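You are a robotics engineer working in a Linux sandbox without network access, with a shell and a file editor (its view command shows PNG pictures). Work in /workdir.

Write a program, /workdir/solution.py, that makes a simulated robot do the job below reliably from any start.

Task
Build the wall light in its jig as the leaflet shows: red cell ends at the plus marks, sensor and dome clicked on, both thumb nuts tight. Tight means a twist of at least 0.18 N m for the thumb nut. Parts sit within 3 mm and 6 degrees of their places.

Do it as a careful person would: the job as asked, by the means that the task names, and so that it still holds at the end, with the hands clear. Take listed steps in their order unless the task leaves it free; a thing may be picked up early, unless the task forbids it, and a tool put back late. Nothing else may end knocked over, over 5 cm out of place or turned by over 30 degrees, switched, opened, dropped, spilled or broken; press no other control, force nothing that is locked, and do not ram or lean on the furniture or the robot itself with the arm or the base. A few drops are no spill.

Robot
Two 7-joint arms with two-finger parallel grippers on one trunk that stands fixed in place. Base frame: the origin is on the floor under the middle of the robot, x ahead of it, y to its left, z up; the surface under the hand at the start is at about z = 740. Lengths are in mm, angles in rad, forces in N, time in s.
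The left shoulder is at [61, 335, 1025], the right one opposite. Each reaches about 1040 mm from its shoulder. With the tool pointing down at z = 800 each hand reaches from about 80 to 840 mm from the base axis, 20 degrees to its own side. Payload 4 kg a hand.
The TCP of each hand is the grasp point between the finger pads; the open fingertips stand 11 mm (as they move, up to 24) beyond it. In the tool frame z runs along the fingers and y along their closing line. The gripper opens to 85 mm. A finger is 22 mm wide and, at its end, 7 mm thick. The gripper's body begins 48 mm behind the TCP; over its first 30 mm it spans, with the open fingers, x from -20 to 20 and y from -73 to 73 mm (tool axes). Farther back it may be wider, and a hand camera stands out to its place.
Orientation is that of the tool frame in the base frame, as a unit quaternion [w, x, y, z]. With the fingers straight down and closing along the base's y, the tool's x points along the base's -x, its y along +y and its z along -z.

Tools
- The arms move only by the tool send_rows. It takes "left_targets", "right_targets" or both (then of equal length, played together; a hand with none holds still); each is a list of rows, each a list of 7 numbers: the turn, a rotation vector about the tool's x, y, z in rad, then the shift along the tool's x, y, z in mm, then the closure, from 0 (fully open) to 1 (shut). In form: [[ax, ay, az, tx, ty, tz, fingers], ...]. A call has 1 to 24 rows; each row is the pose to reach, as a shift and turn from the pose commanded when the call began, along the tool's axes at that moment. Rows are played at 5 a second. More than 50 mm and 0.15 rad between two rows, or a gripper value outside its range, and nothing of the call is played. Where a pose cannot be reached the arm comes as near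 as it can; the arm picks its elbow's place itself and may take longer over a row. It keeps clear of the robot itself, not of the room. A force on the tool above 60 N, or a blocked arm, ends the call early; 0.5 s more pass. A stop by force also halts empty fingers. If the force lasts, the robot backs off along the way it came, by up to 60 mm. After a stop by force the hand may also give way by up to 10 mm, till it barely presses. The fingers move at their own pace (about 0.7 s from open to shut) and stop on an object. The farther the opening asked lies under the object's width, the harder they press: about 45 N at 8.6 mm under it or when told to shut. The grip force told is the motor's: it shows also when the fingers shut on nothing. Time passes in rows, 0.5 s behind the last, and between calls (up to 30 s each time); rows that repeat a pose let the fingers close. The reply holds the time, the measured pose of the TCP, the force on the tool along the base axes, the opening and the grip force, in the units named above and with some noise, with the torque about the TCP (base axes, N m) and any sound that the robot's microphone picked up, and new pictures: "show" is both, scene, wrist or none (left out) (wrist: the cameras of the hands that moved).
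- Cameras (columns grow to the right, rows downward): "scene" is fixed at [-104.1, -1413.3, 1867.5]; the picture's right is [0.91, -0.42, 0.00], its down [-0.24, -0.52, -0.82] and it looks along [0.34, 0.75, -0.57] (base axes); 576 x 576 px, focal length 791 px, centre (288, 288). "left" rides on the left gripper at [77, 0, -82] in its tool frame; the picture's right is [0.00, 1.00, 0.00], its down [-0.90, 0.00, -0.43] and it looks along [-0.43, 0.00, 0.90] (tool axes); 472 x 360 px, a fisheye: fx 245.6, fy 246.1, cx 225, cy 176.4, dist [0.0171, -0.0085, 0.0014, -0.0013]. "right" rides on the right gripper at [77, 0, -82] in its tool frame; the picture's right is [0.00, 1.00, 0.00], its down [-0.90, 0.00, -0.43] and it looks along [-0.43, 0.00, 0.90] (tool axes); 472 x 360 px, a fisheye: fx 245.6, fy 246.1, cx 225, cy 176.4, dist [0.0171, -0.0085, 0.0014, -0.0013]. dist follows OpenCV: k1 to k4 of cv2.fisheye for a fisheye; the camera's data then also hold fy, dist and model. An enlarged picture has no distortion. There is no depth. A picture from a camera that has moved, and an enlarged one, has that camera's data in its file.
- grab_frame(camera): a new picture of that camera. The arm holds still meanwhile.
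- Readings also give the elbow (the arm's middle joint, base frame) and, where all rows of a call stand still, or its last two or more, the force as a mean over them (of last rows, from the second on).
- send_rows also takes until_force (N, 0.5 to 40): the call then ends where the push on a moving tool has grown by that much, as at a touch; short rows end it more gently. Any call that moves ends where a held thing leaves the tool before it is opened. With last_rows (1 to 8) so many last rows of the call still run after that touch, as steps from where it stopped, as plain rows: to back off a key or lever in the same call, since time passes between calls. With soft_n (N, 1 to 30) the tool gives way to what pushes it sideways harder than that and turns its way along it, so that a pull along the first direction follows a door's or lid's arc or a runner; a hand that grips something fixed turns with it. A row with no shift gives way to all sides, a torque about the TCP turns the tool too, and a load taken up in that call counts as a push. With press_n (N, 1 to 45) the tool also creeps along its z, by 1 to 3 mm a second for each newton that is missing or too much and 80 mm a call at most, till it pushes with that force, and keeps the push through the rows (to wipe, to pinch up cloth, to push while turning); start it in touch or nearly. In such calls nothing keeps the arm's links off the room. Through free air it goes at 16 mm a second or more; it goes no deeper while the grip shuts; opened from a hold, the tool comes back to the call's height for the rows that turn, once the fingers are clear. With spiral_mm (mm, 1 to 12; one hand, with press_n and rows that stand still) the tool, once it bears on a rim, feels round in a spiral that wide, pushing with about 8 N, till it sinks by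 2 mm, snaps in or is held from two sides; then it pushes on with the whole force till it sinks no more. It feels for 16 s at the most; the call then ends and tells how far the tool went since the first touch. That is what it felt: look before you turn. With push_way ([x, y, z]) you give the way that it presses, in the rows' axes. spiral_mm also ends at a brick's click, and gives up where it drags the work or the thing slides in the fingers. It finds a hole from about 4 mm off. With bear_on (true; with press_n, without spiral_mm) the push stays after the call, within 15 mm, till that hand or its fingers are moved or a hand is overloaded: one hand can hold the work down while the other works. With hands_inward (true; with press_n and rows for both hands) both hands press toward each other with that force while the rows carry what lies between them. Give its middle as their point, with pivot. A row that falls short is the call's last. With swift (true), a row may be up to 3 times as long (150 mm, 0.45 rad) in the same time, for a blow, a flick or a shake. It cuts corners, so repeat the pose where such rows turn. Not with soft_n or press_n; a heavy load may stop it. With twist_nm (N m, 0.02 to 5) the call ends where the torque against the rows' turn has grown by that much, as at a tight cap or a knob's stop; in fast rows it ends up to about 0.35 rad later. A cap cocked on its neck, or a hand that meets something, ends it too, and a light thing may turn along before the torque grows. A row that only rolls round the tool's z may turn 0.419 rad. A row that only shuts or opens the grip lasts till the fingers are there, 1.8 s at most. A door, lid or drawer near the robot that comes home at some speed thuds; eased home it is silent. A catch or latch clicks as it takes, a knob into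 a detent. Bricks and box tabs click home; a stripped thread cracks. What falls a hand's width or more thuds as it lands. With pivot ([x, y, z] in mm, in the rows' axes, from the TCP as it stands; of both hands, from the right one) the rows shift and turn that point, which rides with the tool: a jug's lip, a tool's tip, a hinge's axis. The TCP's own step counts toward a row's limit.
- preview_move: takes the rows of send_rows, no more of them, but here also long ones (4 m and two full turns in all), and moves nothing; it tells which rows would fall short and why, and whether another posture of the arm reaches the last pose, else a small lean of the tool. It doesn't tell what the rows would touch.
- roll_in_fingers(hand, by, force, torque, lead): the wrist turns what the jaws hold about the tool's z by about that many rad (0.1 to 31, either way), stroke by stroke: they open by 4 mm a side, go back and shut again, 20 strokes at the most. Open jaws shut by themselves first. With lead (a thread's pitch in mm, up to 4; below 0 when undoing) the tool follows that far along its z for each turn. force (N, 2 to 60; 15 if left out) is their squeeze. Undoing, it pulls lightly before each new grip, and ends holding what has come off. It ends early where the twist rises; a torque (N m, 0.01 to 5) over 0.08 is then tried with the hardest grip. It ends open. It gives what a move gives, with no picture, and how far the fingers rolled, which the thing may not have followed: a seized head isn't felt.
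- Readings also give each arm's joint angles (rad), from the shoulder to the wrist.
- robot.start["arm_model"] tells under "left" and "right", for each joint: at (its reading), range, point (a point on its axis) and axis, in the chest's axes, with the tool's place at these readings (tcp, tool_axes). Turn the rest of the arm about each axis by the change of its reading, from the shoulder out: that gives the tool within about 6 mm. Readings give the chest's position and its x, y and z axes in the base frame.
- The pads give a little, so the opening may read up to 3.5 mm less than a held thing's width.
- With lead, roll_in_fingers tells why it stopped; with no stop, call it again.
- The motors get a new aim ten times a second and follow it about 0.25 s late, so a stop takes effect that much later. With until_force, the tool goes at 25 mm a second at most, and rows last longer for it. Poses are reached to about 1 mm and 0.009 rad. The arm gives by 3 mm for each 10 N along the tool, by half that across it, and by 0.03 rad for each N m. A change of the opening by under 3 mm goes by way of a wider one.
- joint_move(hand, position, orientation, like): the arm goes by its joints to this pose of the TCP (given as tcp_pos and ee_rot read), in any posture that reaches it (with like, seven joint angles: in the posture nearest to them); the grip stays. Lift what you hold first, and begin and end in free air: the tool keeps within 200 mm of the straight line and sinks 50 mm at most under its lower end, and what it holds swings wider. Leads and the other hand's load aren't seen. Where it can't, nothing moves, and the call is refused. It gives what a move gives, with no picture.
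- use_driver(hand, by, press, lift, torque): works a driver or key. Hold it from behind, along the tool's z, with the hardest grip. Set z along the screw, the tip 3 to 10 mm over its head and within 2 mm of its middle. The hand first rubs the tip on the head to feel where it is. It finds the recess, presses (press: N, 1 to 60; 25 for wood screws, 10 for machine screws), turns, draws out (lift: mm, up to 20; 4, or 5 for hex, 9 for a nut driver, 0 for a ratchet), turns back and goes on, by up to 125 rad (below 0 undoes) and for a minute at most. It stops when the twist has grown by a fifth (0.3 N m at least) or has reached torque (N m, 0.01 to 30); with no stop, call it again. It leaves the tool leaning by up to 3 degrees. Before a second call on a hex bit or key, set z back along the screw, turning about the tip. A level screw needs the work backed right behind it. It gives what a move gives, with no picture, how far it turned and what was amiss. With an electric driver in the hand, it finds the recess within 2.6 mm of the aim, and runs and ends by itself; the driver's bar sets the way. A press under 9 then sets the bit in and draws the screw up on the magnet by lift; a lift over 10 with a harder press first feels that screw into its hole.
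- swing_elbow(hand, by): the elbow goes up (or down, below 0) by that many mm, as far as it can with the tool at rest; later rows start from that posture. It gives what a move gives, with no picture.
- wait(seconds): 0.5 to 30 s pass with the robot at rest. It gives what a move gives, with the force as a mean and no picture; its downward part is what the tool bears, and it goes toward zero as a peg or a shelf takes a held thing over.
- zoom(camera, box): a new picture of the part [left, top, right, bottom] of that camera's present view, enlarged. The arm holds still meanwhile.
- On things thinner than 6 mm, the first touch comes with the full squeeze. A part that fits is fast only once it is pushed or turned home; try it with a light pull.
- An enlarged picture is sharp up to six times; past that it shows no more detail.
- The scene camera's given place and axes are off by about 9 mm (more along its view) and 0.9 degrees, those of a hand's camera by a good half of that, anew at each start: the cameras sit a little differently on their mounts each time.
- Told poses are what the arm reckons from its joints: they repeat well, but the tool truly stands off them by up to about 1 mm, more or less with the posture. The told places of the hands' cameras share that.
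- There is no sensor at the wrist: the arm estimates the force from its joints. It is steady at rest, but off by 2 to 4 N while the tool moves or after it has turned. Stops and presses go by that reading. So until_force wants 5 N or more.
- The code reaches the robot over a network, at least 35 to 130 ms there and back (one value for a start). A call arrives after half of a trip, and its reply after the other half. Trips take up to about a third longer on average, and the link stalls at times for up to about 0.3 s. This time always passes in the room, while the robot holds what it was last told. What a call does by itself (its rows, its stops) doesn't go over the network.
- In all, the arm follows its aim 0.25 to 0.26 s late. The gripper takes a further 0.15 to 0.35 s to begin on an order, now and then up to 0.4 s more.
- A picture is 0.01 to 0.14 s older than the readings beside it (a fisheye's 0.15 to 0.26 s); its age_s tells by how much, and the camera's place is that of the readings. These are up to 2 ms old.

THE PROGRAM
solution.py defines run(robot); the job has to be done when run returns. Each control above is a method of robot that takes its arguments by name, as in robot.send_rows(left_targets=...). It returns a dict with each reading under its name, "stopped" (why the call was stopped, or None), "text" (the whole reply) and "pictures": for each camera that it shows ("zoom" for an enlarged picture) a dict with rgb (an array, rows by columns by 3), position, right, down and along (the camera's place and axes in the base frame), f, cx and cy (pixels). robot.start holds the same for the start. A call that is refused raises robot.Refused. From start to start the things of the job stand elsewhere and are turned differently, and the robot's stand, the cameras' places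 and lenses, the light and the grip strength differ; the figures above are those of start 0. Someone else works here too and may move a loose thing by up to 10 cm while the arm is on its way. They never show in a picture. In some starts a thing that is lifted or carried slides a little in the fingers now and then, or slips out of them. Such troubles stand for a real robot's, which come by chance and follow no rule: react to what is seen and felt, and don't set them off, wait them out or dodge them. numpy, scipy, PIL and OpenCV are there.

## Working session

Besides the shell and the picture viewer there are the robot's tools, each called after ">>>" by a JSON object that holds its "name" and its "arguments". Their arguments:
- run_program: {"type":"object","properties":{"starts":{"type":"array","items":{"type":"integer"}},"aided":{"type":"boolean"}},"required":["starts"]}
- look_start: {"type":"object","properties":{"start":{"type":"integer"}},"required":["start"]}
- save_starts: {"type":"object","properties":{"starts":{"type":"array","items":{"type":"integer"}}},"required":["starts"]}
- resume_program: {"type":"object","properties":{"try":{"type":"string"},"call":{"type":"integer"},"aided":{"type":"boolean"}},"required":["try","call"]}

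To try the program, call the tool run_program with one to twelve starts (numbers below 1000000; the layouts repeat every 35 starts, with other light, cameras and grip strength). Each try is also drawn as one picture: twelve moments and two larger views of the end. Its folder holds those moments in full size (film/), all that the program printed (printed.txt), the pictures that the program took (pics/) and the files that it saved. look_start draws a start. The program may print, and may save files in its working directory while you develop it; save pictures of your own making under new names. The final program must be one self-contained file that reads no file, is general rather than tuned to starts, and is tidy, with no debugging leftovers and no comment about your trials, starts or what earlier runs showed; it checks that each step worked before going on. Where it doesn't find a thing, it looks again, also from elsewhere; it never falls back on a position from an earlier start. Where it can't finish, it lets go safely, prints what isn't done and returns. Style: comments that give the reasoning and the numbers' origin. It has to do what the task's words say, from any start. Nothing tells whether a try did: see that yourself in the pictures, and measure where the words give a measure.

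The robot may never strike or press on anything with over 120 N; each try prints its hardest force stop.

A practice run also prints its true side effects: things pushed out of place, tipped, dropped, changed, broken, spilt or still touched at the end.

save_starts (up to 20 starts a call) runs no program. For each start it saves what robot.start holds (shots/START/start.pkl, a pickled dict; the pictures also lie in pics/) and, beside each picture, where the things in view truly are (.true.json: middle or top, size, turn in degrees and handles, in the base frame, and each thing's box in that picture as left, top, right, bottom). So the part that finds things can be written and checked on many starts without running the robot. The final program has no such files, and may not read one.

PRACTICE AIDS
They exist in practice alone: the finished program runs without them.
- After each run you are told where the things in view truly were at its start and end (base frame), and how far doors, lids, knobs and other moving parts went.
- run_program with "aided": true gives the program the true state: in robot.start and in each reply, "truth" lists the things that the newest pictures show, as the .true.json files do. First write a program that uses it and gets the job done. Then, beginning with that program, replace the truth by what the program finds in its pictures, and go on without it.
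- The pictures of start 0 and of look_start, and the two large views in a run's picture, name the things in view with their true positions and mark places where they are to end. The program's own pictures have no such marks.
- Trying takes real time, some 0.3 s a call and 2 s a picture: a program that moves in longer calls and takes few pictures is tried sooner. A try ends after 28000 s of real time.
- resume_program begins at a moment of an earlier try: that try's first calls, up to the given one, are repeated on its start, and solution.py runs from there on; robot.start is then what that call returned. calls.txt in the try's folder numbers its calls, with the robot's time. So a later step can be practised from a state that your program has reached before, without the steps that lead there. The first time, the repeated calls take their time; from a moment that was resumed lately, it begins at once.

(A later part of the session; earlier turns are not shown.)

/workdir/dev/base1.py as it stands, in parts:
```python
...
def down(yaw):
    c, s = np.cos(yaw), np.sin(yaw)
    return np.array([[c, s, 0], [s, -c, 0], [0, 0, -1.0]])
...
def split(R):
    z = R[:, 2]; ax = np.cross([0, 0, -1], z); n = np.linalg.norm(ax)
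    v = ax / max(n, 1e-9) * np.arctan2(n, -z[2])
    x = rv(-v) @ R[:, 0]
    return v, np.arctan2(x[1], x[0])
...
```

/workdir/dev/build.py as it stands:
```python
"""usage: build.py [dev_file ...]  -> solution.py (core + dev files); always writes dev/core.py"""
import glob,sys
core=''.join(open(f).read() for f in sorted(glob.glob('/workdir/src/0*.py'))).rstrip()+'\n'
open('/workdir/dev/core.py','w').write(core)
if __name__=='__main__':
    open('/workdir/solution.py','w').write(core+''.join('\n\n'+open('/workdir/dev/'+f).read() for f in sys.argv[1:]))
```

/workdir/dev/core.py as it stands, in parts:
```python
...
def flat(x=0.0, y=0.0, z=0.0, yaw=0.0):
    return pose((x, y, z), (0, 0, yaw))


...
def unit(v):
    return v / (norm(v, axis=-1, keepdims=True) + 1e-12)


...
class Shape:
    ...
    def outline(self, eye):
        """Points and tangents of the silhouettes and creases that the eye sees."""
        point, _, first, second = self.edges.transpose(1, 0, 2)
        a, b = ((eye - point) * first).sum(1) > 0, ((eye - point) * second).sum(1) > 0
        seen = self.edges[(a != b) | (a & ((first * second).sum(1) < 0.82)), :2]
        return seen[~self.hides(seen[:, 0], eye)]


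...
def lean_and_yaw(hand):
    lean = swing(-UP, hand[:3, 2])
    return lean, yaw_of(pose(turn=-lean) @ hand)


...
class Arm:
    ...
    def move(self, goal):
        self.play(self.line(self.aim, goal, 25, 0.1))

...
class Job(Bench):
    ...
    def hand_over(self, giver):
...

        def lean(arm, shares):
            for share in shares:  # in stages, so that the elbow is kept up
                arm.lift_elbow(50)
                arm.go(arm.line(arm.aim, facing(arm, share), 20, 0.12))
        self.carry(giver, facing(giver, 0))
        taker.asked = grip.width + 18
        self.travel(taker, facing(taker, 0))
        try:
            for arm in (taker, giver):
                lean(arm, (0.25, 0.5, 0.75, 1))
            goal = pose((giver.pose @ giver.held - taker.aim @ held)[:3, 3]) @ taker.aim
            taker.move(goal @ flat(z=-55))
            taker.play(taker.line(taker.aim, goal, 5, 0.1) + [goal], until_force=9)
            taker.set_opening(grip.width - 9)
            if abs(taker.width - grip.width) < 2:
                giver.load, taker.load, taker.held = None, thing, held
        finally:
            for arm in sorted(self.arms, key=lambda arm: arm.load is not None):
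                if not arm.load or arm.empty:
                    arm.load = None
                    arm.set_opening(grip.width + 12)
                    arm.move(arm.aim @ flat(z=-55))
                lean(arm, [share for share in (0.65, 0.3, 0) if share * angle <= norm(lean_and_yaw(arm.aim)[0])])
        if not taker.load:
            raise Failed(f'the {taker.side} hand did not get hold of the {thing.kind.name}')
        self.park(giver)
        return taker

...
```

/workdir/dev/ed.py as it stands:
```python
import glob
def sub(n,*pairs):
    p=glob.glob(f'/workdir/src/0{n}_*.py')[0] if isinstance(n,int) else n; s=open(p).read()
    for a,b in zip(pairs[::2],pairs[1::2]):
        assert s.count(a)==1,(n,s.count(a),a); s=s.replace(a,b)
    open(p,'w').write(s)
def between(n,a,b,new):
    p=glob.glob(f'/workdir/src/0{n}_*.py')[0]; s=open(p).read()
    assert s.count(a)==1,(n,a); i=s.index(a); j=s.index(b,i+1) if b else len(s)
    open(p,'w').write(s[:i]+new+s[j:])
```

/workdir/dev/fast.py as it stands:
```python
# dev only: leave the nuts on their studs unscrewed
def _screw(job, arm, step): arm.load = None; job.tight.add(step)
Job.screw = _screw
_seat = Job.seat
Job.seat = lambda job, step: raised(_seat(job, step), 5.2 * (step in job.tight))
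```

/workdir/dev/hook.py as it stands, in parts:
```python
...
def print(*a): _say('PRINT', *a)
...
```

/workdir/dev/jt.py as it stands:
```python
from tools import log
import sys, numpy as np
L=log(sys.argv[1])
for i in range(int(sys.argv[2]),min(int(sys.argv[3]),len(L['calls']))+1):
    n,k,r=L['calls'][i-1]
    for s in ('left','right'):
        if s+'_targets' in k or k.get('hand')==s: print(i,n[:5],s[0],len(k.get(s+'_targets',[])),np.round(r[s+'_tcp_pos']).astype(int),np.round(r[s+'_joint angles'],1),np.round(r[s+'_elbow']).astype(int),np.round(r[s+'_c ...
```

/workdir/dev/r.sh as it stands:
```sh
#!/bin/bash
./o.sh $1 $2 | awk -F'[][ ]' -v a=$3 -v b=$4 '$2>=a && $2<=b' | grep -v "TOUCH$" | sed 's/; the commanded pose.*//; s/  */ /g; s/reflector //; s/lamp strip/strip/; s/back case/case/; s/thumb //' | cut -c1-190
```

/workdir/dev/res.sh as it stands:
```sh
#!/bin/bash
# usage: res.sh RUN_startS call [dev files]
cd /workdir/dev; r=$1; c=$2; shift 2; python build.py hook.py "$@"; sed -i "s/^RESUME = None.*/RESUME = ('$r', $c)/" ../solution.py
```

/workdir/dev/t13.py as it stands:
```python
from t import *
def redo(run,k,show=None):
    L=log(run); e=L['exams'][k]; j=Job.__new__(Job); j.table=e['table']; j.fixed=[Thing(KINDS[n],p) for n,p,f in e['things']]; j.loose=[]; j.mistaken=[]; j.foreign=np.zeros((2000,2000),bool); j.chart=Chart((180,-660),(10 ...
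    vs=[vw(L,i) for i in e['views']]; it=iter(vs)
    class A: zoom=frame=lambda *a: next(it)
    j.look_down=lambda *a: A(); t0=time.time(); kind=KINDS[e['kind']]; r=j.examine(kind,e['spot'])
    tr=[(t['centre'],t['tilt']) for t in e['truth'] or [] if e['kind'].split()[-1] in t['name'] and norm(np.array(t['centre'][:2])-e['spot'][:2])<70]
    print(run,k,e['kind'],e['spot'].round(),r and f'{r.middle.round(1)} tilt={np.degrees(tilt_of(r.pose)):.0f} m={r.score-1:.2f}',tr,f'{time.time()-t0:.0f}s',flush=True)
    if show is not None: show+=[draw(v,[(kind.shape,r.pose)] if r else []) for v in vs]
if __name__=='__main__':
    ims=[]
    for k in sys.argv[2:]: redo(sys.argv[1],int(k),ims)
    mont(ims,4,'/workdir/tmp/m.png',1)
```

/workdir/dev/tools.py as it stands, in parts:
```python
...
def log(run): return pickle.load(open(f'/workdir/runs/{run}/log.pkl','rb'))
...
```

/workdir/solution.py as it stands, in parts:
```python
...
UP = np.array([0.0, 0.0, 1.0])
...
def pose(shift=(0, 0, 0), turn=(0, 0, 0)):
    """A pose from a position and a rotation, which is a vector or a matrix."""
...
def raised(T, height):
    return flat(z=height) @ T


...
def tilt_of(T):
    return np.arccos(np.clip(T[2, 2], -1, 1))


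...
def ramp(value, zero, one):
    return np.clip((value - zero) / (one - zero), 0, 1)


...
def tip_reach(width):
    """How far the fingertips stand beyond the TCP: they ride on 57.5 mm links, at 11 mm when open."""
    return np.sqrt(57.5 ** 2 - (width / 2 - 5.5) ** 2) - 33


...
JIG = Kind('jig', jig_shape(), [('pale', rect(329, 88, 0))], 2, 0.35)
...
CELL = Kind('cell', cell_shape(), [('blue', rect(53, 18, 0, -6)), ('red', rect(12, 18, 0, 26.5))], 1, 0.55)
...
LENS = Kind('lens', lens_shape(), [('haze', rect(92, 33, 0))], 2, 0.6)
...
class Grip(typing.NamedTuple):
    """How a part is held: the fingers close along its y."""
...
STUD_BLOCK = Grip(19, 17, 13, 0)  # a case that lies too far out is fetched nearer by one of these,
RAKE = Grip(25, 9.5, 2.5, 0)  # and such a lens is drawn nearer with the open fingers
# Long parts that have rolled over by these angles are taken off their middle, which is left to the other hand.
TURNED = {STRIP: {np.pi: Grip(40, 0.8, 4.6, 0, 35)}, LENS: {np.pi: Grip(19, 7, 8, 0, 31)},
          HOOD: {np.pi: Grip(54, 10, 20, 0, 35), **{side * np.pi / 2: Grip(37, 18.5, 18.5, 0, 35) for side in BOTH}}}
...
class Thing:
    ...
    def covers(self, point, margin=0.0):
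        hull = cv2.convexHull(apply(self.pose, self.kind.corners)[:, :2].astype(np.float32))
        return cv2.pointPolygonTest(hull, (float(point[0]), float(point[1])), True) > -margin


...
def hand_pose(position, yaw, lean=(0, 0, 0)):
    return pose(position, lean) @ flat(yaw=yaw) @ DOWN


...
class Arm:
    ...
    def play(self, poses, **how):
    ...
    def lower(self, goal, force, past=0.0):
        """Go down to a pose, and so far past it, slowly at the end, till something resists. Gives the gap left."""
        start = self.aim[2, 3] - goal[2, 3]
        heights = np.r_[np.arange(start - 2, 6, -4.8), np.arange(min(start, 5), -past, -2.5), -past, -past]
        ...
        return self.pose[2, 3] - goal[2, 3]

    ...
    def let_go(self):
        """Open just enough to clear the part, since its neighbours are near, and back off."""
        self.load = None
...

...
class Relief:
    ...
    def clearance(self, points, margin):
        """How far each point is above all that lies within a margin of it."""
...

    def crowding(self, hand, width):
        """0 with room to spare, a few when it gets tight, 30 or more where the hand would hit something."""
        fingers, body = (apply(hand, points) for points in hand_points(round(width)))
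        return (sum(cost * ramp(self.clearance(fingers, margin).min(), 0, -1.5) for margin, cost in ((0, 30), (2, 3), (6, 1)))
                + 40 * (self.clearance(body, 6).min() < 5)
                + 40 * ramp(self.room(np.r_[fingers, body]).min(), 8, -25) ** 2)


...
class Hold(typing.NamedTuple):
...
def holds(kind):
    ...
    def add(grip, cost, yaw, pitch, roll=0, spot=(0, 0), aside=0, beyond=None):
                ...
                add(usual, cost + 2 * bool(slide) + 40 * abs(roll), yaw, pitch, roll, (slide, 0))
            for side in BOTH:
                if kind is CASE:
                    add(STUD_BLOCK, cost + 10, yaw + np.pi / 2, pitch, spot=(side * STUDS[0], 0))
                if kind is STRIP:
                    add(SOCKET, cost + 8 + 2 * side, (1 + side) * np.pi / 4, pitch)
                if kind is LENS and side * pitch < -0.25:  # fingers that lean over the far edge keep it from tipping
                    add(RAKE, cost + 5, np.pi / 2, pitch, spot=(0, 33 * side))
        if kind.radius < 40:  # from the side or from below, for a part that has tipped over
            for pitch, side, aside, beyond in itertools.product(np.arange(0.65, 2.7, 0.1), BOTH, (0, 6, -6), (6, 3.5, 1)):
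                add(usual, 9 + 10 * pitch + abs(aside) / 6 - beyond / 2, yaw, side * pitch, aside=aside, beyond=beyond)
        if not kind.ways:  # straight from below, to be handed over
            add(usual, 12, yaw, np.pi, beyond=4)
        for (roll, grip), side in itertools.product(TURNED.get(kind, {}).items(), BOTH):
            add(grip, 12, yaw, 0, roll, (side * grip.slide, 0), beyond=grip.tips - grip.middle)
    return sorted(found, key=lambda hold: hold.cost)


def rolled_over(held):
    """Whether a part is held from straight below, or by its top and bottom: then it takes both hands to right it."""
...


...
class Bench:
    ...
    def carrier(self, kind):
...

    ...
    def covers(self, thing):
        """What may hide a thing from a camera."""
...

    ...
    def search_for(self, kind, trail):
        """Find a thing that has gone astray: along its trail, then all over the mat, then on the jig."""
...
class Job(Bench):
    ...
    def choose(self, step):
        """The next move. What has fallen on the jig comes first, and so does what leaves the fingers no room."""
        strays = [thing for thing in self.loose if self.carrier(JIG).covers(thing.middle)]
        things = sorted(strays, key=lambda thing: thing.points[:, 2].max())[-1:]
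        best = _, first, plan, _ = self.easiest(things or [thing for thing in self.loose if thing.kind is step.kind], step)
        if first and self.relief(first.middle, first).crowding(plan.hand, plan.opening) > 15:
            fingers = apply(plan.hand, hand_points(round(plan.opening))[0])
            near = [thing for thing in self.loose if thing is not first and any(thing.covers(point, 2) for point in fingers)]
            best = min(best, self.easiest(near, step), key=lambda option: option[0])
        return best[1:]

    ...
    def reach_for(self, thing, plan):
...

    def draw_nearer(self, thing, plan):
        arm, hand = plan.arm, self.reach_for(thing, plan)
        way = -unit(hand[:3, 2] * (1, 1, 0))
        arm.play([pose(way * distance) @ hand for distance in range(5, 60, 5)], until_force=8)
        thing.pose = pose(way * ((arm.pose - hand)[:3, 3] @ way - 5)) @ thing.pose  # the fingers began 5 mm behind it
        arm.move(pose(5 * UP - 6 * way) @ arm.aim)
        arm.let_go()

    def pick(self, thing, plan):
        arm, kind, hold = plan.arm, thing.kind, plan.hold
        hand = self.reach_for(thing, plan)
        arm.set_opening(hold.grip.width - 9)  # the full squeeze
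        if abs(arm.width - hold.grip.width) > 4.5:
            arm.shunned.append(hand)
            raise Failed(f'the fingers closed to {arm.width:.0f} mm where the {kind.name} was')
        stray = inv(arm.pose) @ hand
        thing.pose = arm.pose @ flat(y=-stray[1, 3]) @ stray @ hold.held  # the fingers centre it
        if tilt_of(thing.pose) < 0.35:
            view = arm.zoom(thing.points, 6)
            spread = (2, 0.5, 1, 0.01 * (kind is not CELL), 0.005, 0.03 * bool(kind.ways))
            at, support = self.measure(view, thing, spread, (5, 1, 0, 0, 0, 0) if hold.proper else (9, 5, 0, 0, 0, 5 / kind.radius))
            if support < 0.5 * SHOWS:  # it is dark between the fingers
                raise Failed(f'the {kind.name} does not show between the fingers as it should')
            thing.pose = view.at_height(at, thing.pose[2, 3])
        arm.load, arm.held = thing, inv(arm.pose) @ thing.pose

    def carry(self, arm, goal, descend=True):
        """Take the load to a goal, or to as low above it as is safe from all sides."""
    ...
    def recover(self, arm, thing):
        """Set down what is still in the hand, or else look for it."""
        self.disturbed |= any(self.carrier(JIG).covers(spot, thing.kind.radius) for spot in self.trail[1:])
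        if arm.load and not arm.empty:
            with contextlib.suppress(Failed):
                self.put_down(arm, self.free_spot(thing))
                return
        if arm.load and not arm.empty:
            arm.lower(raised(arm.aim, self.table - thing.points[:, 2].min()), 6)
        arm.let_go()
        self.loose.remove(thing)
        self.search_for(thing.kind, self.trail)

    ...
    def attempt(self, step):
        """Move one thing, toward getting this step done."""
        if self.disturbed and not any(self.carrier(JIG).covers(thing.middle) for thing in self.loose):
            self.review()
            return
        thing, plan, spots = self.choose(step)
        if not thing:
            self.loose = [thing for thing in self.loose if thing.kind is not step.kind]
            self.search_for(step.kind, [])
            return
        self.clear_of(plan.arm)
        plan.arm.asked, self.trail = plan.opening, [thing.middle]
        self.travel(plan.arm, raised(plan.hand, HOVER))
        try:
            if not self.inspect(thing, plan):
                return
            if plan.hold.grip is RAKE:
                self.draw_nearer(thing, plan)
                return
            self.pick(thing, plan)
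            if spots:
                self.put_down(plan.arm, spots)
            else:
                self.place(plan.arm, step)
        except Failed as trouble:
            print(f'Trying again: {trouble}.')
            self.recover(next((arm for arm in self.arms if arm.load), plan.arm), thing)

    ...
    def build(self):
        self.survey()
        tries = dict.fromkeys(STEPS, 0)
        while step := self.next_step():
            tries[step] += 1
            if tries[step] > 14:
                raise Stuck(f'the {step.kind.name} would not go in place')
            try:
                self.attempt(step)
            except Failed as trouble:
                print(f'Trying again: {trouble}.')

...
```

```bash
cd /workdir/dev; python - <<'E'
from ed import *
sub(1,'''        """Points and tangents of the silhouettes and creases that the eye sees."""
''','''        """Points and tangents of the silhouettes and creases that the eye sees, and of marks not seen edge-on."""
''','''        a, b = ((eye - point) * first).sum(1) > 0, ((eye - point) * second).sum(1) > 0
''','''        way = unit(eye - point)
        a, b = (way * first).sum(1) > 0.12 * ~second.any(1), (way * second).sum(1) > 0
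''')
sub(8,'''        def lean(arm, shares):
            for share in shares:  # in stages, so that the elbow is kept up
''','''        def lean(arm, end):
            now = norm(lean_and_yaw(arm.aim)[0]) / angle
            for share in np.linspace(now, end, int(abs(end - now) * angle / 0.45) + 2)[1:]:  # in stages, to keep the elbow up
''','lean(arm, (0.25, 0.5, 0.75, 1))','lean(arm, 1)',
'''                    arm.move(arm.aim @ flat(z=-55))
                lean(arm, [share for share in (0.65, 0.3, 0) if share * angle <= norm(lean_and_yaw(arm.aim)[0])])
''','''                arm.move(arm.aim @ flat(z=-55))
            for arm in self.arms:
                lean(arm, 0)
''')
E
python build.py; python t13.py 031_start31 8 14 15; python t13.py 033_start31 1; python - <<'E'
from t import *
import glob
for d in sorted(glob.glob('/workdir/runs/02[68]_start*')+glob.glob('/workdir/runs/031_start*')):
    run=d.split('/')[-1]; L=log(run); jig=[p for n,p,f in L['snaps'][min(L['snaps'])]['things'] if n=='jig'][0]
    e=np.array([[c[2].get('left_elbow',[0,0,0])[1],c[2].get('right_elbow',[0,0,0])[1]] for c in L['calls']])
    print(run,round(jig[1,3]+630),[(int(k)+1,int(e[k,0])) for k in np.argsort(-e[:,0])[:4]],np.sort(e[:,1])[:3].astype(int))
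E
```

```text
031_start31 8 hood [376.  62. 748.] [385.8  41.6 766.3] tilt=91 m=1.42 [([385.0, 41.0, 767.0], 90)] 15s
031_start31 14 hood [368. -32. 748.] [384.2  41.5 766.3] tilt=90 m=1.16 [] 12s
031_start31 15 hood [384. 126. 748.] [386.   41.4 766.4] tilt=90 m=1.35 [] 14s
033_start31 1 hood [375.  39. 748.] [385.6  42.  766. ] tilt=91 m=1.39 [([385.0, 41.0, 767.0], 90)] 14s
026_start12 720 [(89, 481), (38, 459), (39, 459), (237, 456)] [-442 -426 -400]
026_start15 720 [(333, 517), (337, 509), (336, 508), (334, 502)] [-436 -430 -426]
026_start17 719 [(33, 503), (38, 499), (39, 499), (35, 485)] [-434 -418 -415]
026_start19 720 [(79, 538), (77, 508), (83, 495), (84, 495)] [-454 -427 -399]
026_start2 720 [(282, 531), (283, 531), (36, 531), (38, 514)] [-448 -442 -435]
026_start7 621 [(4, 394), (120, 364), (121, 364), (246, 362)] [-513 -500 -479]
026_start8 670 [(70, 529), (71, 529), (68, 520), (69, 474)] [-410 -384 -384]
026_start9 669 [(115, 504), (113, 477), (267, 448), (266, 447)] [-439 -417 -395]
028_start16 669 [(37, 527), (35, 499), (43, 462), (42, 462)] [-516 -480 -468]
028_start20 670 [(90, 415), (91, 414), (92, 413), (93, 411)] [-446 -438 -437]
028_start22 669 [(36, 511), (34, 462), (261, 458), (262, 458)] [-448 -438 -429]
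028_start24 569 [(83, 547), (87, 547), (92, 545), (80, 545)] [-448 -437 -409]
031_start24 569 [(184, 432), (262, 432), (187, 432), (287, 432)] [-448 -439 -439]
031_start25 620 [(437, 469), (113, 460), (438, 448), (434, 438)] [-506 -495 -495]
031_start28 620 [(238, 577), (140, 466), (319, 463), (271, 451)] [-479 -479 -479]
031_start29 720 [(77, 501), (302, 487), (370, 486), (372, 473)] [-463 -454 -431]
031_start3 770 [(24, 520), (25, 520), (22, 514), (365, 513)] [-531 -459 -456]
031_start30 670 [(53, 507), (535, 495), (506, 480), (537, 474)] [-499 -444 -442]
031_start31 720 [(414, 504), (415, 487), (416, 480), (404, 458)] [-469 -462 -438]
031_start33 670 [(396, 505), (399, 432), (398, 432), (397, 431)] [-504 -457 -444]
```

```bash
cd /workdir/dev; python jt.py 031_start28 232 242; ./r.sh 031 28 225 242 | cut -c1-160;  ./res.sh 031_start30 275 fast.py; echo "del STEPS[15:]" >> ../solution.py
```

```text
232 send_ r 8 [ 400 -249  890] [ 0.5  0.3  0.4  2.1 -0.2  0.8  0.7] [ 180 -268 1423] [ 2  0 -3] 45.0
233 send_ r 6 [ 400 -197  889] [ 0.   0.4  0.2  2.1 -0.8  0.9  1.5] [ 223 -330 1413] [ 1  0 -1] 45.0
234 send_ r 6 [ 400 -145  890] [-0.3  0.7 -0.   2.2 -1.2  1.2  2.1] [ 330 -415 1336] [-1  2  3] 45.0
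235 send_ r 5 [ 400 -100  890] [-0.4  1.2 -0.2  2.1 -1.3  1.4  2.4] [ 417 -473 1196] [-2  2  4] 45.0
236 swing r 0 [ 400 -100  890] [-0.4  1.2 -0.2  2.1 -1.3  1.4  2.4] [ 416 -473 1197] [-3  3  5] 45.0
237 send_ l 6 [401  78 890] [-0.3  0.6 -0.8  2.1 -0.3  0.5 -0.9] [ 265  402 1385] [1 1 3] 26.7
238 send_ l 6 [400  26 890] [-0.7  1.2 -1.2  2.2 -0.3  0.1 -0.5] [ 365  577 1176] [1 3 2] 26.7
239 swing l 0 [400  25 890] [-0.2  0.8 -0.3  2.2 -1.5  0.9  0.6] [ 345  380 1330] [1 3 2] 26.7
240 send_ l 5 [400 -20 890] [-0.2  1.2 -0.4  2.1 -1.6  1.2  0.9] [ 444  419 1172] [1 4 3] 26.7
241 send_ r 10 [400 -58 890] [-0.3  1.2 -0.2  2.1 -1.4  1.3  2.5] [ 428 -446 1192] [0 0 2] 45.0
242 send_ r 1 [400 -58 890] [-0.3  1.2 -0.2  2.1 -1.4  1.3  2.5] [ 428 -446 1192] [ 0 -1  3] 27.3
[225 369] reg v81 err=[ 1. -0.3 0.5] 3 m=0.68
[225 369] carrier d=[ 0.03 -0.03 0. ] [0 0 0] m=0.70
[225 369] fit#71 v81 cup m=0.74 d=[ 0.43 -0.41 0.37] [-3 8 0] z=772.8
[225 369] SEAT cup shows=True sits=True off=[ 0.4 -0.38 0.37] [-3 8 0]
[225 369] STEP 12 cup
[227 377] PICK cup [534. -44. 752.] tilt=149 left cost=14.2 open=45 lean=[-0. 0. 0.] yaw=-1
[228 377] fit#72 v82 cup m=0.35 d=[-0.68 0.57 -0.52] [ 9 -8 -1] z=759.9
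[229 381] lowered err=[-0.2 0.2 -0.3] [5 2 0] F=[0.7 0.3 1.3]
[230 383] gripped w=26.7 dheld=[-0.32 -0.05 -0.03] [ 4 -2 -2] F=[2.1 0.7 0.9]
[230 383] PUTDOWN [390. 0. 740.]
[236 396] elbow [ 417. -473.1 1196.1] -> [ 416.1 -473. 1197.1]
[239 404] elbow [ 365.1 577. 1176. ] -> [ 345. 380.1 1330. ]
```

>>> {"name": "resume_program", "arguments": {"try": "031_start30", "call": 285, "aided": true}}

```text
start 30: the program ran to its end; ended at 849 s after 175 calls; force stops 0; side effects: none; picture: runs/034_start30/film.png
truly, at the start (base frame, mm): back case middle [645.0, 214.0, 771.0], turned -90.0 degrees; light hood middle [624.0, -102.0, 761.0], turned -89.0 degrees; lamp strip middle [715.0, 140.0, 755.0], turned -90.0 degrees; lithium cell middle [457.0, 429.0, 749.0], turned -141.0 degrees; lithium cell middle [393.0, 304.0, 749.0], turned 30.0 degrees; lithium cell middle [434.0, 143.0, 749.0], turned -40.0 degrees; driver board middle [670.0, 457.0, 749.0], turned -114.0 degrees; reflector cup middle [373.0, -313.0, 748.0], turned 115.0 degrees; reflector cup middle [411.0, -97.0, 748.0], turned -112.0 degrees; reflector cup middle [441.0, -332.0, 748.0], turned 32.0 degrees; reflector cup middle [569.0, -317.0, 748.0], turned 41.0 degrees; reflector cup middle [320.0, -148.0, 748.0], turned -78.0 degrees; reflector cup middle [469.0, -219.0, 748.0], turned -81.0 degrees; triple lens middle [435.0, 42.0, 745.0], turned 83.0 degrees; triple lens middle [820.0, -267.0, 745.0], turned 54.0 degrees; sensor block middle [794.0, 404.0, 749.0], turned -123.0 degrees
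truly, at the end (base frame, mm): back case middle [533.0, 41.0, 777.0], turned -90.0 degrees; light hood middle [626.0, -102.0, 761.0], turned -90.0 degrees; lamp strip middle [534.0, 41.0, 774.0], turned -90.0 degrees; driver board middle [533.0, -64.0, 759.0], turned -90.0 degrees; reflector cup middle [534.0, -56.0, 781.0], turned 114.0 degrees; reflector cup middle [533.0, 75.0, 781.0], turned -111.0 degrees; reflector cup middle [534.0, 7.0, 781.0], turned 45.0 degrees; reflector cup middle [534.0, 137.0, 781.0], turned 86.0 degrees; reflector cup middle [534.0, -24.0, 781.0], turned -64.0 degrees; reflector cup middle [534.0, 106.0, 781.0], turned -51.0 degrees; triple lens middle [477.0, 118.0, 750.0], turned 99.0 degrees; triple lens middle [534.0, 106.0, 786.0], turned 90.0 degrees; sensor block middle [534.0, 41.0, 782.0], turned -90.0 degrees; sensor dome middle [630.0, -352.0, 749.0], turned 53.0 degrees; thumb nut middle [447.0, 243.0, 747.0], turned -98.0 degrees; thumb nut middle [520.0, -221.0, 747.0], turned -87.0 degrees
```

```bash
cd /workdir/dev; grep -v "reg v\|carrier" ../runs/034_start30/out.txt | cut -c1-170 | head -70
```

```text
[2 0] STEP 13 lens
[3 522] PICK lens [434.  41. 745.] tilt=0 left cost=1.6 open=51 lean=[-0. -0.  0.] yaw=-97
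[4 522]   fit#0 v2 lens m=0.01 d=[-10.69   9.31   0.49] [   0    0 -117] z=740.5
[4 522] PRINT Trying again: the lens is not where it was seen.
[12 532] EXAMINE#0 v5 lens [474. 115. 745.] -> [474.1 118.4 749.6] tilt=172 m=0.82 cpu=10
[12 532] STEP 13 lens
[14 549] PICK lens [ 818. -267.  745.] tilt=0 right cost=7.2 open=51 lean=[ -0. -17.   0.] yaw=54
[15 549]   fit#1 v6 lens m=0.86 d=[ 0.74 -0.7  -0.86] [ 0  0 -1] z=739.1
[16 553]   lowered err=[0.1 0.1 0.2] [-3  4 -4] F=[ 1.4 -0.8 -1.2]
[18 554]   fit#2 v7 lens m=0.86 d=[-0.29  0.05 -0.23] [-2  0  5] z=739.8
[18 554]   gripped w=32.8 dheld=[-0.25  0.04 -0.36] [-2  1  1] F=[ 0.5 -0.4  1.8]
[21 560]   fit#3 v8 lens m=0.86 d=[-0.07 -0.01 -0.36] [0 0 1] z=807.5
[21 560]   fit#4 v8 lens m=0.86 d=[-0.08 -0.03 -0.43] [-2  1  1] z=807.5
[21 560]   hold d=[ 0.06 -0.01  0.  ] [0 0 1]
[23 564]   lowered err=[0.6 0.8 0.6] [ 1  1 -1] F=[-1.5  1.4  3.9]
[23 564] INSERT lens ok=True calls=2
[26 567]   fit#5 v10 lens m=0.65 d=[ 0.    0.37 -0.16] [-2 -1 -5] z=780.2
[26 567] SEAT lens shows=True sits=True off=[-0.15  0.37 -0.16] [-2 -1 -5]
[26 567] STEP 14 lens
[28 575] PICK lens [474. 118. 750.] tilt=172 left cost=14.8 open=29 lean=[0. 0. 0.] yaw=-77
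[29 575]   fit#6 v11 lens m=0.57 d=[ 0.19 -0.3   0.49] [ 8  6 -2] z=754.3
[30 578]   lowered err=[-0.  -0.1 -0. ] [-4  2 -1] F=[ 1.8 -0.7  0.1]
[31 580]   gripped w=16.8 dheld=[-0.47 -0.04  2.02] [ 1 -5 -1] F=[-0.1  0.5  4.1]
[31 580] PUTDOWN [380.   0. 740.]
[32 582]    > send_rows {} stopped in row 3 (left hand): the held thing left the tool; the commanded pose is now the measured one
[32 582] PRINT Trying again: the lens left the fingers on the way.
[40 591] EXAMINE#1 v14 lens [475. 116. 745.] -> [474.4 118.1 750.3] tilt=171 m=0.90 cpu=10
[40 591] STEP 14 lens
[42 603]   fit#7 v15 reflector cup m=0.72 d=[ 0.01 -0.07  0.16] [ 5 -1  0] z=772.6
[42 603] SEAT reflector cup shows=True sits=True off=[ 0.06 -0.01  0.16] [ 5 -1  0]
[44 605]   fit#8 v16 reflector cup m=0.72 d=[ 0.36 -0.52 -0.  ] [ 6 -1  0] z=772.4
[44 605] SEAT reflector cup shows=True sits=True off=[ 0.76 -0.38 -0.  ] [ 6 -1  0]
[46 606]   fit#9 v17 reflector cup m=0.73 d=[ 0.01 -0.21  0.23] [ 6 -1  0] z=772.6
[46 606] SEAT reflector cup shows=True sits=True off=[-0.17 -0.26  0.23] [ 6 -1  0]
[48 609]   fit#10 v18 lens m=0.63 d=[ 0.25  0.02 -0.12] [19 -5 -5] z=780.3
[48 609] SEAT lens shows=True sits=True off=[ 0.46  0.22 -0.12] [19 -5 -3]
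[48 609] STEP 14 lens
[49 613] PICK lens [474. 118. 750.] tilt=171 left cost=15.0 open=29 lean=[0. 0. 0.] yaw=-77
[50 613]   fit#11 v19 lens m=0.57 d=[ 0.19 -0.16  0.97] [ 7 -1  1] z=754.5
[51 616]   lowered err=[-0.4  0.  -0. ] [0 0 2] F=[-0.1 -0.7  1.5]
[52 618]   gripped w=16.8 dheld=[-0.36  0.06  1.97] [0 0 2] F=[-1.7 -0.3  4. ]
[52 618] PUTDOWN [380.   0. 740.]
[53 620]    > send_rows {} stopped in row 3 (left hand): the held thing left the tool; the commanded pose is now the measured one
[53 620] PRINT Trying again: the lens left the fingers on the way.
[61 629] EXAMINE#2 v22 lens [475. 116. 745.] -> [473.9 118.1 749.3] tilt=172 m=0.93 cpu=11
[61 629] STEP 14 lens
[63 642]   fit#12 v23 reflector cup m=0.72 d=[ 0.04  0.21 -0.43] [ 6 -2  0] z=772.0
[63 642] SEAT reflector cup shows=True sits=True off=[ 0.03  0.18 -0.43] [ 6 -2  0]
[65 644]   fit#13 v24 reflector cup m=0.72 d=[ 0.42 -0.41 -0.23] [ 5 -1  0] z=772.2
[65 644] SEAT reflector cup shows=True sits=True off=[ 0.43 -0.43 -0.23] [ 5 -1  0]
[67 646]   fit#14 v25 reflector cup m=0.74 d=[-0.12 -0.27 -0.03] [ 5 -3  0] z=772.4
[67 646] SEAT reflector cup shows=True sits=True off=[-0.26 -0.24 -0.03] [ 5 -3  0]
[69 648]   fit#15 v26 lens m=0.62 d=[ 0.28 -0.   -0.21] [21 -3 -5] z=780.2
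[69 648] SEAT lens shows=True sits=True off=[ 0.41  0.29 -0.21] [21 -3 -2]
[69 648] STEP 14 lens
[70 652] PICK lens [474. 118. 749.] tilt=172 left cost=14.7 open=25 lean=[0. 0. 0.] yaw=-77
[71 652]   fit#16 v27 lens m=0.49 d=[0.11 0.12 0.6 ] [  7 -10   2] z=753.8
[72 656]   lowered err=[ 1.3 -0.1  0.3] [ 3 -2 -1] F=[ 0.7 -0.3  2.5]
[73 658]   gripped w=16.8 dheld=[-0.51  0.12  2.5 ] [-5 -1 -1] F=[1.3 0.6 3.5]
[73 658] PUTDOWN [380.   0. 740.]
[74 659]    > send_rows {} stopped in row 3 (left hand): the held thing left the tool; the commanded pose is now the measured one
[74 659] PRINT Trying again: the lens left the fingers on the way.
[82 669] EXAMINE#3 v30 lens [476. 117. 745.] -> [475.2 118.3 749.7] tilt=171 m=0.89 cpu=12
[82 669] STEP 14 lens
[84 682]   fit#17 v31 reflector cup m=0.72 d=[ 0.01  0.08 -0.18] [ 6 -1  0] z=772.2
[84 682] SEAT reflector cup shows=True sits=True off=[ 0.01  0.05 -0.18] [ 6 -1  0]
[86 684]   fit#18 v32 reflector cup m=0.72 d=[ 0.39 -0.49 -0.15] [ 7 -3  0] z=772.3
[86 684] SEAT reflector cup shows=True sits=True off=[ 0.37 -0.44 -0.15] [ 7 -3  0]
[88 686]   fit#19 v33 reflector cup m=0.74 d=[-0.17 -0.21 -0.09] [ 5 -3  0] z=772.3
[88 686] SEAT reflector cup shows=True sits=True off=[-0.29 -0.23 -0.09] [ 5 -3  0]
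```

```bash
cd /workdir/dev; python - <<'E'
from ed import *
sub(2,"Grip(19, 7, 8, 0, 31)","Grip(33, 9.5, 10.4, 0, 25)")
E
cat > x1.py <<'E'
# dev only: lay the part down as it is the first time
_pd = Job.put_down; _once = []
def _pd2(job, arm, spots):
    if _once: return _pd(job, arm, spots)
    _once.append(1); thing = arm.load; hand = hand_pose((400, 0, 740 + tip_reach(arm.width) + 2), -1.0)
    job.carry(arm, raised(hand, 20)); arm.lower(hand, 6); arm.let_go(); job.loose.remove(thing); job.search_for(thing.kind, [hand[:3, 3]])
Job.put_down = _pd2
E
./res.sh 034_start30 26 fast.py x1.py; echo "del STEPS[15:]" >> ../solution.py; sed -i 's/tries\[step\] > 14/tries[step] > 5/' ../solution.py; head -2 ../runs/034_start30/calls.txt; wc -l ../runs/034_start30/calls.txt
```

```text
1 1.6 s send_rows
2 1.6 s zoom
460 ../runs/034_start30/calls.txt
```

>>> {"name": "resume_program", "arguments": {"try": "034_start30", "call": 311, "aided": true}}

```text
start 30: the program ran to its end; ended at 754 s after 82 calls; force stops 0; side effects: none; picture: runs/035_start30/film.png
truly, at the start (base frame, mm): back case middle [645.0, 214.0, 771.0], turned -90.0 degrees; light hood middle [624.0, -102.0, 761.0], turned -89.0 degrees; lamp strip middle [715.0, 140.0, 755.0], turned -90.0 degrees; lithium cell middle [457.0, 429.0, 749.0], turned -141.0 degrees; lithium cell middle [393.0, 304.0, 749.0], turned 30.0 degrees; lithium cell middle [434.0, 143.0, 749.0], turned -40.0 degrees; driver board middle [670.0, 457.0, 749.0], turned -114.0 degrees; reflector cup middle [373.0, -313.0, 748.0], turned 115.0 degrees; reflector cup middle [411.0, -97.0, 748.0], turned -112.0 degrees; reflector cup middle [441.0, -332.0, 748.0], turned 32.0 degrees; reflector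 cup middle [569.0, -317.0, 748.0], turned 41.0 degrees; reflector cup middle [320.0, -148.0, 748.0], turned -78.0 degrees; reflector cup middle [469.0, -219.0, 748.0], turned -81.0 degrees; triple lens middle [435.0, 42.0, 745.0], turned 83.0 degrees; triple lens middle [820.0, -267.0, 745.0], turned 54.0 degrees; sensor block middle [794.0, 404.0, 749.0], turned -123.0 degrees
truly, at the end (base frame, mm): back case middle [534.0, 41.0, 777.0], turned -90.0 degrees; light hood middle [626.0, -102.0, 761.0], turned -90.0 degrees; lamp strip middle [534.0, 41.0, 774.0], turned -90.0 degrees; reflector cup middle [534.0, -55.0, 781.0], turned 114.0 degrees; reflector cup middle [534.0, 7.0, 781.0], turned 45.0 degrees; reflector cup middle [535.0, 138.0, 781.0], turned 93.0 degrees; reflector cup middle [535.0, -24.0, 781.0], turned -63.0 degrees; triple lens middle [475.0, 118.0, 750.0], turned 103.0 degrees; triple lens middle [544.0, 108.0, 789.0], turned 109.0 degrees; sensor block middle [534.0, 41.0, 782.0], turned -90.0 degrees; sensor dome middle [630.0, -352.0, 749.0], turned 53.0 degrees; thumb nut middle [447.0, 243.0, 747.0], turned -98.0 degrees; thumb nut middle [520.0, -221.0, 747.0], turned -87.0 degrees; plug block middle [593.0, -570.0, 750.0], turned -90.0 degrees; lower shell middle [513.0, -641.0, 751.0], turned -90.0 degrees; torch battery middle [598.0, -640.0, 752.0], turned -90.0 degrees
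```

```bash
cd /workdir/dev; grep -v "reg v\|carrier\|cup" ../runs/035_start30/out.txt | cut -c1-150 | head -70
```

```text
[2 0] STEP 14 lens
[4 575] PICK lens [474. 118. 750.] tilt=172 left cost=46.8 open=51 lean=[0. 0. 0.] yaw=-77
[5 575]   fit#0 v2 lens m=0.51 d=[-0.26 -0.04  0.46] [ 2  1 -1] z=754.3
[6 578]    > send_rows {'until_force': 9} stopped in row 10 (left hand): the force on the tool changed by as much as was asked; the commanded pose now
[6 578]   lowered err=[-0.2  0.2 21.2] [ 0 -6 -2] F=[0.6 0.2 0.4]
[7 579]    > send_rows {'until_force': 9} stopped in row 3 (left hand): the force on the tool changed by as much as was asked; the commanded pose now 
[7 579]   lowered err=[-0.  -0.4 21.5] [-2 -5  1] F=[-1.1  0.3  2.4]
[7 579] PRINT Trying again: the fingers met something above the lens.
[15 589] EXAMINE#0 v5 lens [476. 117. 745.] -> [474.2 118.2 749.8] tilt=172 m=0.94 cpu=12
[15 589] STEP 14 lens
[17 607]   elbow [ 178.9   43.1 1309. ] -> [ 225.9  142.  1363. ]
[17 607] PICK lens [474. 118. 750.] tilt=172 left cost=47.3 open=51 lean=[0. 0. 0.] yaw=103
[18 607]   fit#1 v6 lens m=0.58 d=[0.15 0.27 0.67] [-15   4   0] z=754.3
[19 610]    > send_rows {'until_force': 9} stopped in row 11 (left hand): the force on the tool changed by as much as was asked; the commanded pose no
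[19 610]   lowered err=[ 1.   0.3 18.4] [-6 -9  1] F=[-0.3  0.2  2.8]
[20 611]    > send_rows {'until_force': 9} stopped in row 4 (left hand): the force on the tool changed by as much as was asked; the commanded pose now
[20 611]   lowered err=[ 0.  -0.  16.7] [ 0 -2  4] F=[-3.   0.5 -1.4]
[20 611] PRINT Trying again: the fingers met something above the lens.
[28 621] EXAMINE#1 v9 lens [475. 120. 745.] -> [474.6 118.1 750.3] tilt=171 m=0.98 cpu=12
[28 621] STEP 14 lens
[30 636]   elbow [ 206.   441.9 1403.1] -> [ 201.1  399.1 1415. ]
[32 639]   elbow [ 173.  434. 1417.] -> [ 173.  434. 1417.]
[33 642] PICK lens [475. 118. 750.] tilt=171 right cost=47.9 open=51 lean=[0. 0. 0.] yaw=103
[34 642]   fit#2 v10 lens m=0.56 d=[-0.05 -0.25  1.19] [-7  1  2] z=754.3
[35 646]    > send_rows {'until_force': 9} stopped in row 12 (right hand): the force on the tool changed by as much as was asked; the commanded pose n
[35 646]   lowered err=[-1.3  0.9 13.1] [ 2 -3  5] F=[-3.   0.6  1.4]
[36 647]    > send_rows {'until_force': 9} stopped in row 4 (right hand): the force on the tool changed by as much as was asked; the commanded pose no
[36 647]   lowered err=[ 0.2  0.5 13.2] [ 1 -8  1] F=[ 0.5 -3.3  0.6]
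[36 647] PRINT Trying again: the fingers met something above the lens.
[46 661] EXAMINE#2 v13 lens [477. 118. 745.] -> [474.3 118.  750.1] tilt=171 m=0.92 cpu=12
[46 661] STEP 14 lens
[48 678]   elbow [ 172.2  447.9 1412.9] -> [ 173.9  431.  1417.1]
[50 684]   elbow [ 149.    19.1 1243. ] -> [ 206.9  -46.  1298.2]
[50 684] PICK lens [474. 118. 750.] tilt=171 right cost=47.9 open=51 lean=[0. 0. 0.] yaw=-77
[51 684]   fit#3 v14 lens m=0.51 d=[ 0.84 -0.48  0.7 ] [1 0 3] z=754.7
[52 687]    > send_rows {'until_force': 9} stopped in row 11 (right hand): the force on the tool changed by as much as was asked; the commanded pose n
[52 687]   lowered err=[ 0.8  0.7 18.9] [-3 -4  1] F=[-1.5 -2.6  3.1]
[53 688]    > send_rows {'until_force': 9} stopped in row 4 (right hand): the force on the tool changed by as much as was asked; the commanded pose no
[53 688]   lowered err=[ 0.7  0.6 18.5] [ -2 -10   1] F=[1.3 0.2 3.5]
[53 688] PRINT Trying again: the fingers met something above the lens.
[58 696]   elbow [ 163.  -505.9 1393.1] -> [ 171.8 -442.9 1414. ]
[60 698]   elbow [ 171.8 -442.9 1414. ] -> [ 173.  -434.1 1417. ]
[67 707] EXAMINE#3 v17 lens [476. 118. 745.] -> [474.4 118.5 748.1] tilt=172 m=0.88 cpu=11
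[67 707] STEP 14 lens
[68 724] PICK lens [474. 119. 748.] tilt=172 left cost=48.1 open=51 lean=[0. 0. 0.] yaw=103
[69 724]   fit#4 v18 lens m=0.59 d=[ 0.1   0.09 -1.73] [-23  -8  -3] z=755.0
[70 727]    > send_rows {'until_force': 9} stopped in row 14 (left hand): the force on the tool changed by as much as was asked; the commanded pose no
[70 727]   lowered err=[0.4 0.9 5.1] [  3 -12   2] F=[-2.3 -0.4  1.3]
[71 729]    > send_rows {'until_force': 9} stopped in row 4 (left hand): the force on the tool changed by as much as was asked; the commanded pose now
[71 729]   lowered err=[2.  0.9 5.5] [ 1 -8  7] F=[-0.6  1.2  2.8]
[71 729] PRINT Trying again: the fingers met something above the lens.
[79 738] EXAMINE#4 v21 lens [475. 120. 745.] -> [474.8 118.3 751.2] tilt=172 m=0.90 cpu=12
[79 738] PRINT Giving up: the lens would not go in place. Not done: lens
[82 754]   elbow [ 170.1  452.8 1412. ] -> [ 172.1  438.8 1416. ]
[82 754] END real 247 cpu 67
```

```bash
cd /workdir/dev; python - <<'E'
from ed import *
sub(6,'''        return (sum(cost * ramp(self.clearance(fingers, margin).min(), 0, -1.5) for margin, cost in ((0, 30), (2, 3), (6, 1)))
                + 40''','''        depths = np.array([max(-self.clearance(fingers, margin).min(), 0) for margin in (0, 2, 6)])
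        return (ramp(depths, 0, 1.5) @ (30, 3, 1) + depths[0] + 0.1 * depths[1]
                + 40''')
sub(8,"for spot in self.trail[1:])","for spot in self.trail)",
'''        strays = [thing for thing in self.loose if self.carrier(JIG).covers(thing.middle)]
''','''        strays = [thing for thing in self.loose
                  if self.carrier(JIG).covers(thing.middle) or thing.kind is step.kind and tilt_of(thing.pose) > 0.35]
''')
E
./res.sh 034_start30 26 fast.py x1.py; echo "del STEPS[15:]" >> ../solution.py; sed -i 's/tries\[step\] > 14/tries[step] > 5/' ../solution.py
```

```text
(no output)
```

>>> {"name": "resume_program", "arguments": {"try": "034_start30", "call": 311, "aided": true}}

```text
start 30: the program ran to its end; ended at 697 s after 68 calls; force stops 0; side effects: none; picture: runs/036_start30/film.png
truly, at the start (base frame, mm): back case middle [645.0, 214.0, 771.0], turned -90.0 degrees; light hood middle [624.0, -102.0, 761.0], turned -89.0 degrees; lamp strip middle [715.0, 140.0, 755.0], turned -90.0 degrees; lithium cell middle [457.0, 429.0, 749.0], turned -141.0 degrees; lithium cell middle [393.0, 304.0, 749.0], turned 30.0 degrees; lithium cell middle [434.0, 143.0, 749.0], turned -40.0 degrees; driver board middle [670.0, 457.0, 749.0], turned -114.0 degrees; reflector cup middle [373.0, -313.0, 748.0], turned 115.0 degrees; reflector cup middle [411.0, -97.0, 748.0], turned -112.0 degrees; reflector cup middle [441.0, -332.0, 748.0], turned 32.0 degrees; reflector cup middle [569.0, -317.0, 748.0], turned 41.0 degrees; reflector cup middle [320.0, -148.0, 748.0], turned -78.0 degrees; reflector cup middle [469.0, -219.0, 748.0], turned -81.0 degrees; triple lens middle [435.0, 42.0, 745.0], turned 83.0 degrees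; triple lens middle [820.0, -267.0, 745.0], turned 54.0 degrees; sensor block middle [794.0, 404.0, 749.0], turned -123.0 degrees
truly, at the end (base frame, mm): back case middle [533.0, 41.0, 777.0], turned -90.0 degrees; light hood middle [626.0, -102.0, 761.0], turned -90.0 degrees; lamp strip middle [534.0, 41.0, 774.0], turned -90.0 degrees; reflector cup middle [534.0, -56.0, 781.0], turned 114.0 degrees; reflector cup middle [534.0, 7.0, 781.0], turned 45.0 degrees; reflector cup middle [534.0, 137.0, 781.0], turned 86.0 degrees; reflector cup middle [534.0, -24.0, 781.0], turned -64.0 degrees; triple lens middle [475.0, 118.0, 750.0], turned 103.0 degrees; triple lens middle [534.0, 106.0, 786.0], turned 90.0 degrees; sensor block middle [534.0, 41.0, 782.0], turned -90.0 degrees; sensor dome middle [630.0, -352.0, 749.0], turned 53.0 degrees; thumb nut middle [447.0, 243.0, 747.0], turned -98.0 degrees; thumb nut middle [520.0, -221.0, 747.0], turned -87.0 degrees; lower shell middle [513.0, -641.0, 751.0], turned -90.0 degrees; plug block middle [593.0, -570.0, 750.0], turned -90.0 degrees; torch battery middle [598.0, -640.0, 752.0], turned -90.0 degrees
```

```bash
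cd /workdir/dev; grep -v "reg v\|carrier\|cup" ../runs/036_start30/out.txt | cut -c1-150 | head -70
```

```text
[2 0] STEP 14 lens
[4 575] PICK lens [474. 118. 750.] tilt=172 left cost=54.6 open=51 lean=[0. 0. 0.] yaw=-77
[5 575]   fit#0 v2 lens m=0.56 d=[ 0.63 -0.41  0.16] [ 6  8 -3] z=754.7
[6 578]    > send_rows {'until_force': 9} stopped in row 14 (left hand): the force on the tool changed by as much as was asked; the commanded pose now
[6 578]   lowered err=[1.4 0.4 5.2] [  2 -10   2] F=[ 0.  -1.4  1.6]
[7 580]    > send_rows {'until_force': 9} stopped in row 4 (left hand): the force on the tool changed by as much as was asked; the commanded pose now 
[7 580]   lowered err=[2.  0.7 5.7] [  0 -10   2] F=[-2.1  0.3  1.7]
[7 580] PRINT Trying again: the fingers met something above the lens.
[15 590] EXAMINE#0 v5 lens [475. 117. 745.] -> [474.2 118.2 749.8] tilt=172 m=0.92 cpu=12
[15 590] STEP 14 lens
[23 609]   fit#4 v9 lens m=0.62 d=[ 0.24  0.03 -0.14] [21 -3 -4] z=780.3
[23 609] SEAT lens shows=True sits=True off=[ 0.5   0.24 -0.14] [21 -3 -2]
[23 609] STEP 14 lens
[25 616]   elbow [ 190.1   69.  1328. ] -> [ 225.   163.2 1374. ]
[25 616] PICK lens [474. 118. 750.] tilt=172 left cost=55.1 open=51 lean=[0. 0. 0.] yaw=103
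[26 616]   fit#5 v10 lens m=0.59 d=[0.49 0.37 0.14] [-10  -1   0] z=754.8
[27 619]    > send_rows {'until_force': 9} stopped in row 14 (left hand): the force on the tool changed by as much as was asked; the commanded pose no
[27 619]   lowered err=[0.6 0.7 5.4] [  1 -12   0] F=[ 0.6 -1.6  2.8]
[28 620]    > send_rows {'until_force': 9} stopped in row 4 (left hand): the force on the tool changed by as much as was asked; the commanded pose now
[28 620]   lowered err=[2.2 1.1 5.7] [ 1 -7  6] F=[-1.1  1.5  0.3]
[28 620] PRINT Trying again: the fingers met something above the lens.
[36 630] EXAMINE#1 v13 lens [470. 126. 748.] -> [474.2 117.9 749.4] tilt=171 m=0.98 cpu=12
[36 630] STEP 14 lens
[44 650]   fit#9 v17 lens m=0.62 d=[ 0.33 -0.02 -0.1 ] [22 -2 -4] z=780.3
[44 650] SEAT lens shows=True sits=True off=[ 0.51  0.27 -0.1 ] [22 -2 -1]
[44 650] STEP 14 lens
[46 653]   elbow [ 241.1  428.9 1392.1] -> [ 232.1  388.8 1403.8]
[48 655]   elbow [ 170.8  436.1 1417. ] -> [ 171.9  435.1 1416.9]
[50 657]   elbow [ 171.9  435.1 1416.9] -> [ 171.9  435.1 1416.9]
[51 662] PICK lens [474. 118. 749.] tilt=171 right cost=56.2 open=51 lean=[0. 0. 0.] yaw=104
[52 662]   fit#10 v18 lens m=0.59 d=[-0.02  0.37  0.36] [-9  7  5] z=754.3
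[53 665]   lowered err=[1.8 0.3 5.1] [  6 -10  -1] F=[-1.5  0.   8.8]
[54 666]   lowered err=[-0.  -0.4  5.4] [ 7 -3 -6] F=[ 0.8 -2.5  7. ]
[54 666] PRINT Trying again: the fingers met something above the lens.
[63 680] EXAMINE#2 v21 lens [477. 118. 745.] -> [474.4 118.2 750.2] tilt=171 m=0.98 cpu=11
[63 680] PRINT Giving up: the lens would not go in place. Not done: lens
[66 695]   elbow [ 171.   437.  1415.9] -> [ 173.   432.1 1416.9]
[68 697]   elbow [ 173.   432.1 1416.9] -> [ 173.   432.1 1416.9]
[68 697] END real 159 cpu 41
```

```bash
cd /workdir/dev; python - <<'E'
from ed import *
sub(6,'''        depths = np.array(''','''        fingers[:, 2] = np.maximum(fingers[:, 2], self.table)  # they may touch the mat
        depths = np.array(''',
'''        if kind.radius < 40:  # from the side''','''            if kind in (CELL, LENS):  # with the very tips, where a finger would stand on the jig's plate
                add(usual._replace(tips=6.5), cost + 8, yaw, pitch)
        if kind.radius < 40:  # from the side''',
'''        for (roll, grip), side in''','''        if kind is LENS:  # by its middle cone, if it is upside down
            add(RAKE, 25, yaw, np.pi, beyond=-3)
        for (roll, grip), side in''')
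sub(2,"# and such a lens is drawn nearer with the open fingers","# and a lens that is hard to get at is raked with the open fingers")
between(8,'    def draw_nearer(','    def pick(','''    def rake(self, thing, plan):
        """Draw a lens sideways: toward the hand, or away from the jig if it lies upside down."""
        arm, hand = plan.arm, self.reach_for(thing, plan)
        toward = thing.middle - self.carrier(JIG).middle if rolled_over(plan.hold.held) else -hand[:3, 2]
        way = unit(thing.pose[:3, 1] * (1, 1, 0) * (thing.pose[:2, 1] @ toward[:2]))
        arm.play([pose(way * distance) @ hand for distance in range(5, 60, 5)], until_force=8)
        thing.pose = pose(way * ((arm.pose - hand)[:3, 3] @ way - 5)) @ thing.pose  # the fingers began 5 mm behind it
        arm.move(pose(5 * UP - 6 * way) @ arm.aim)
        arm.let_go()

''')
sub(8,'self.draw_nearer(','self.rake(')
E
./res.sh 034_start30 26 fast.py; echo "del STEPS[15:]" >> ../solution.py; sed -i 's/tries\[step\] > 14/tries[step] > 7/' ../solution.py
```

```text
(no output)
```

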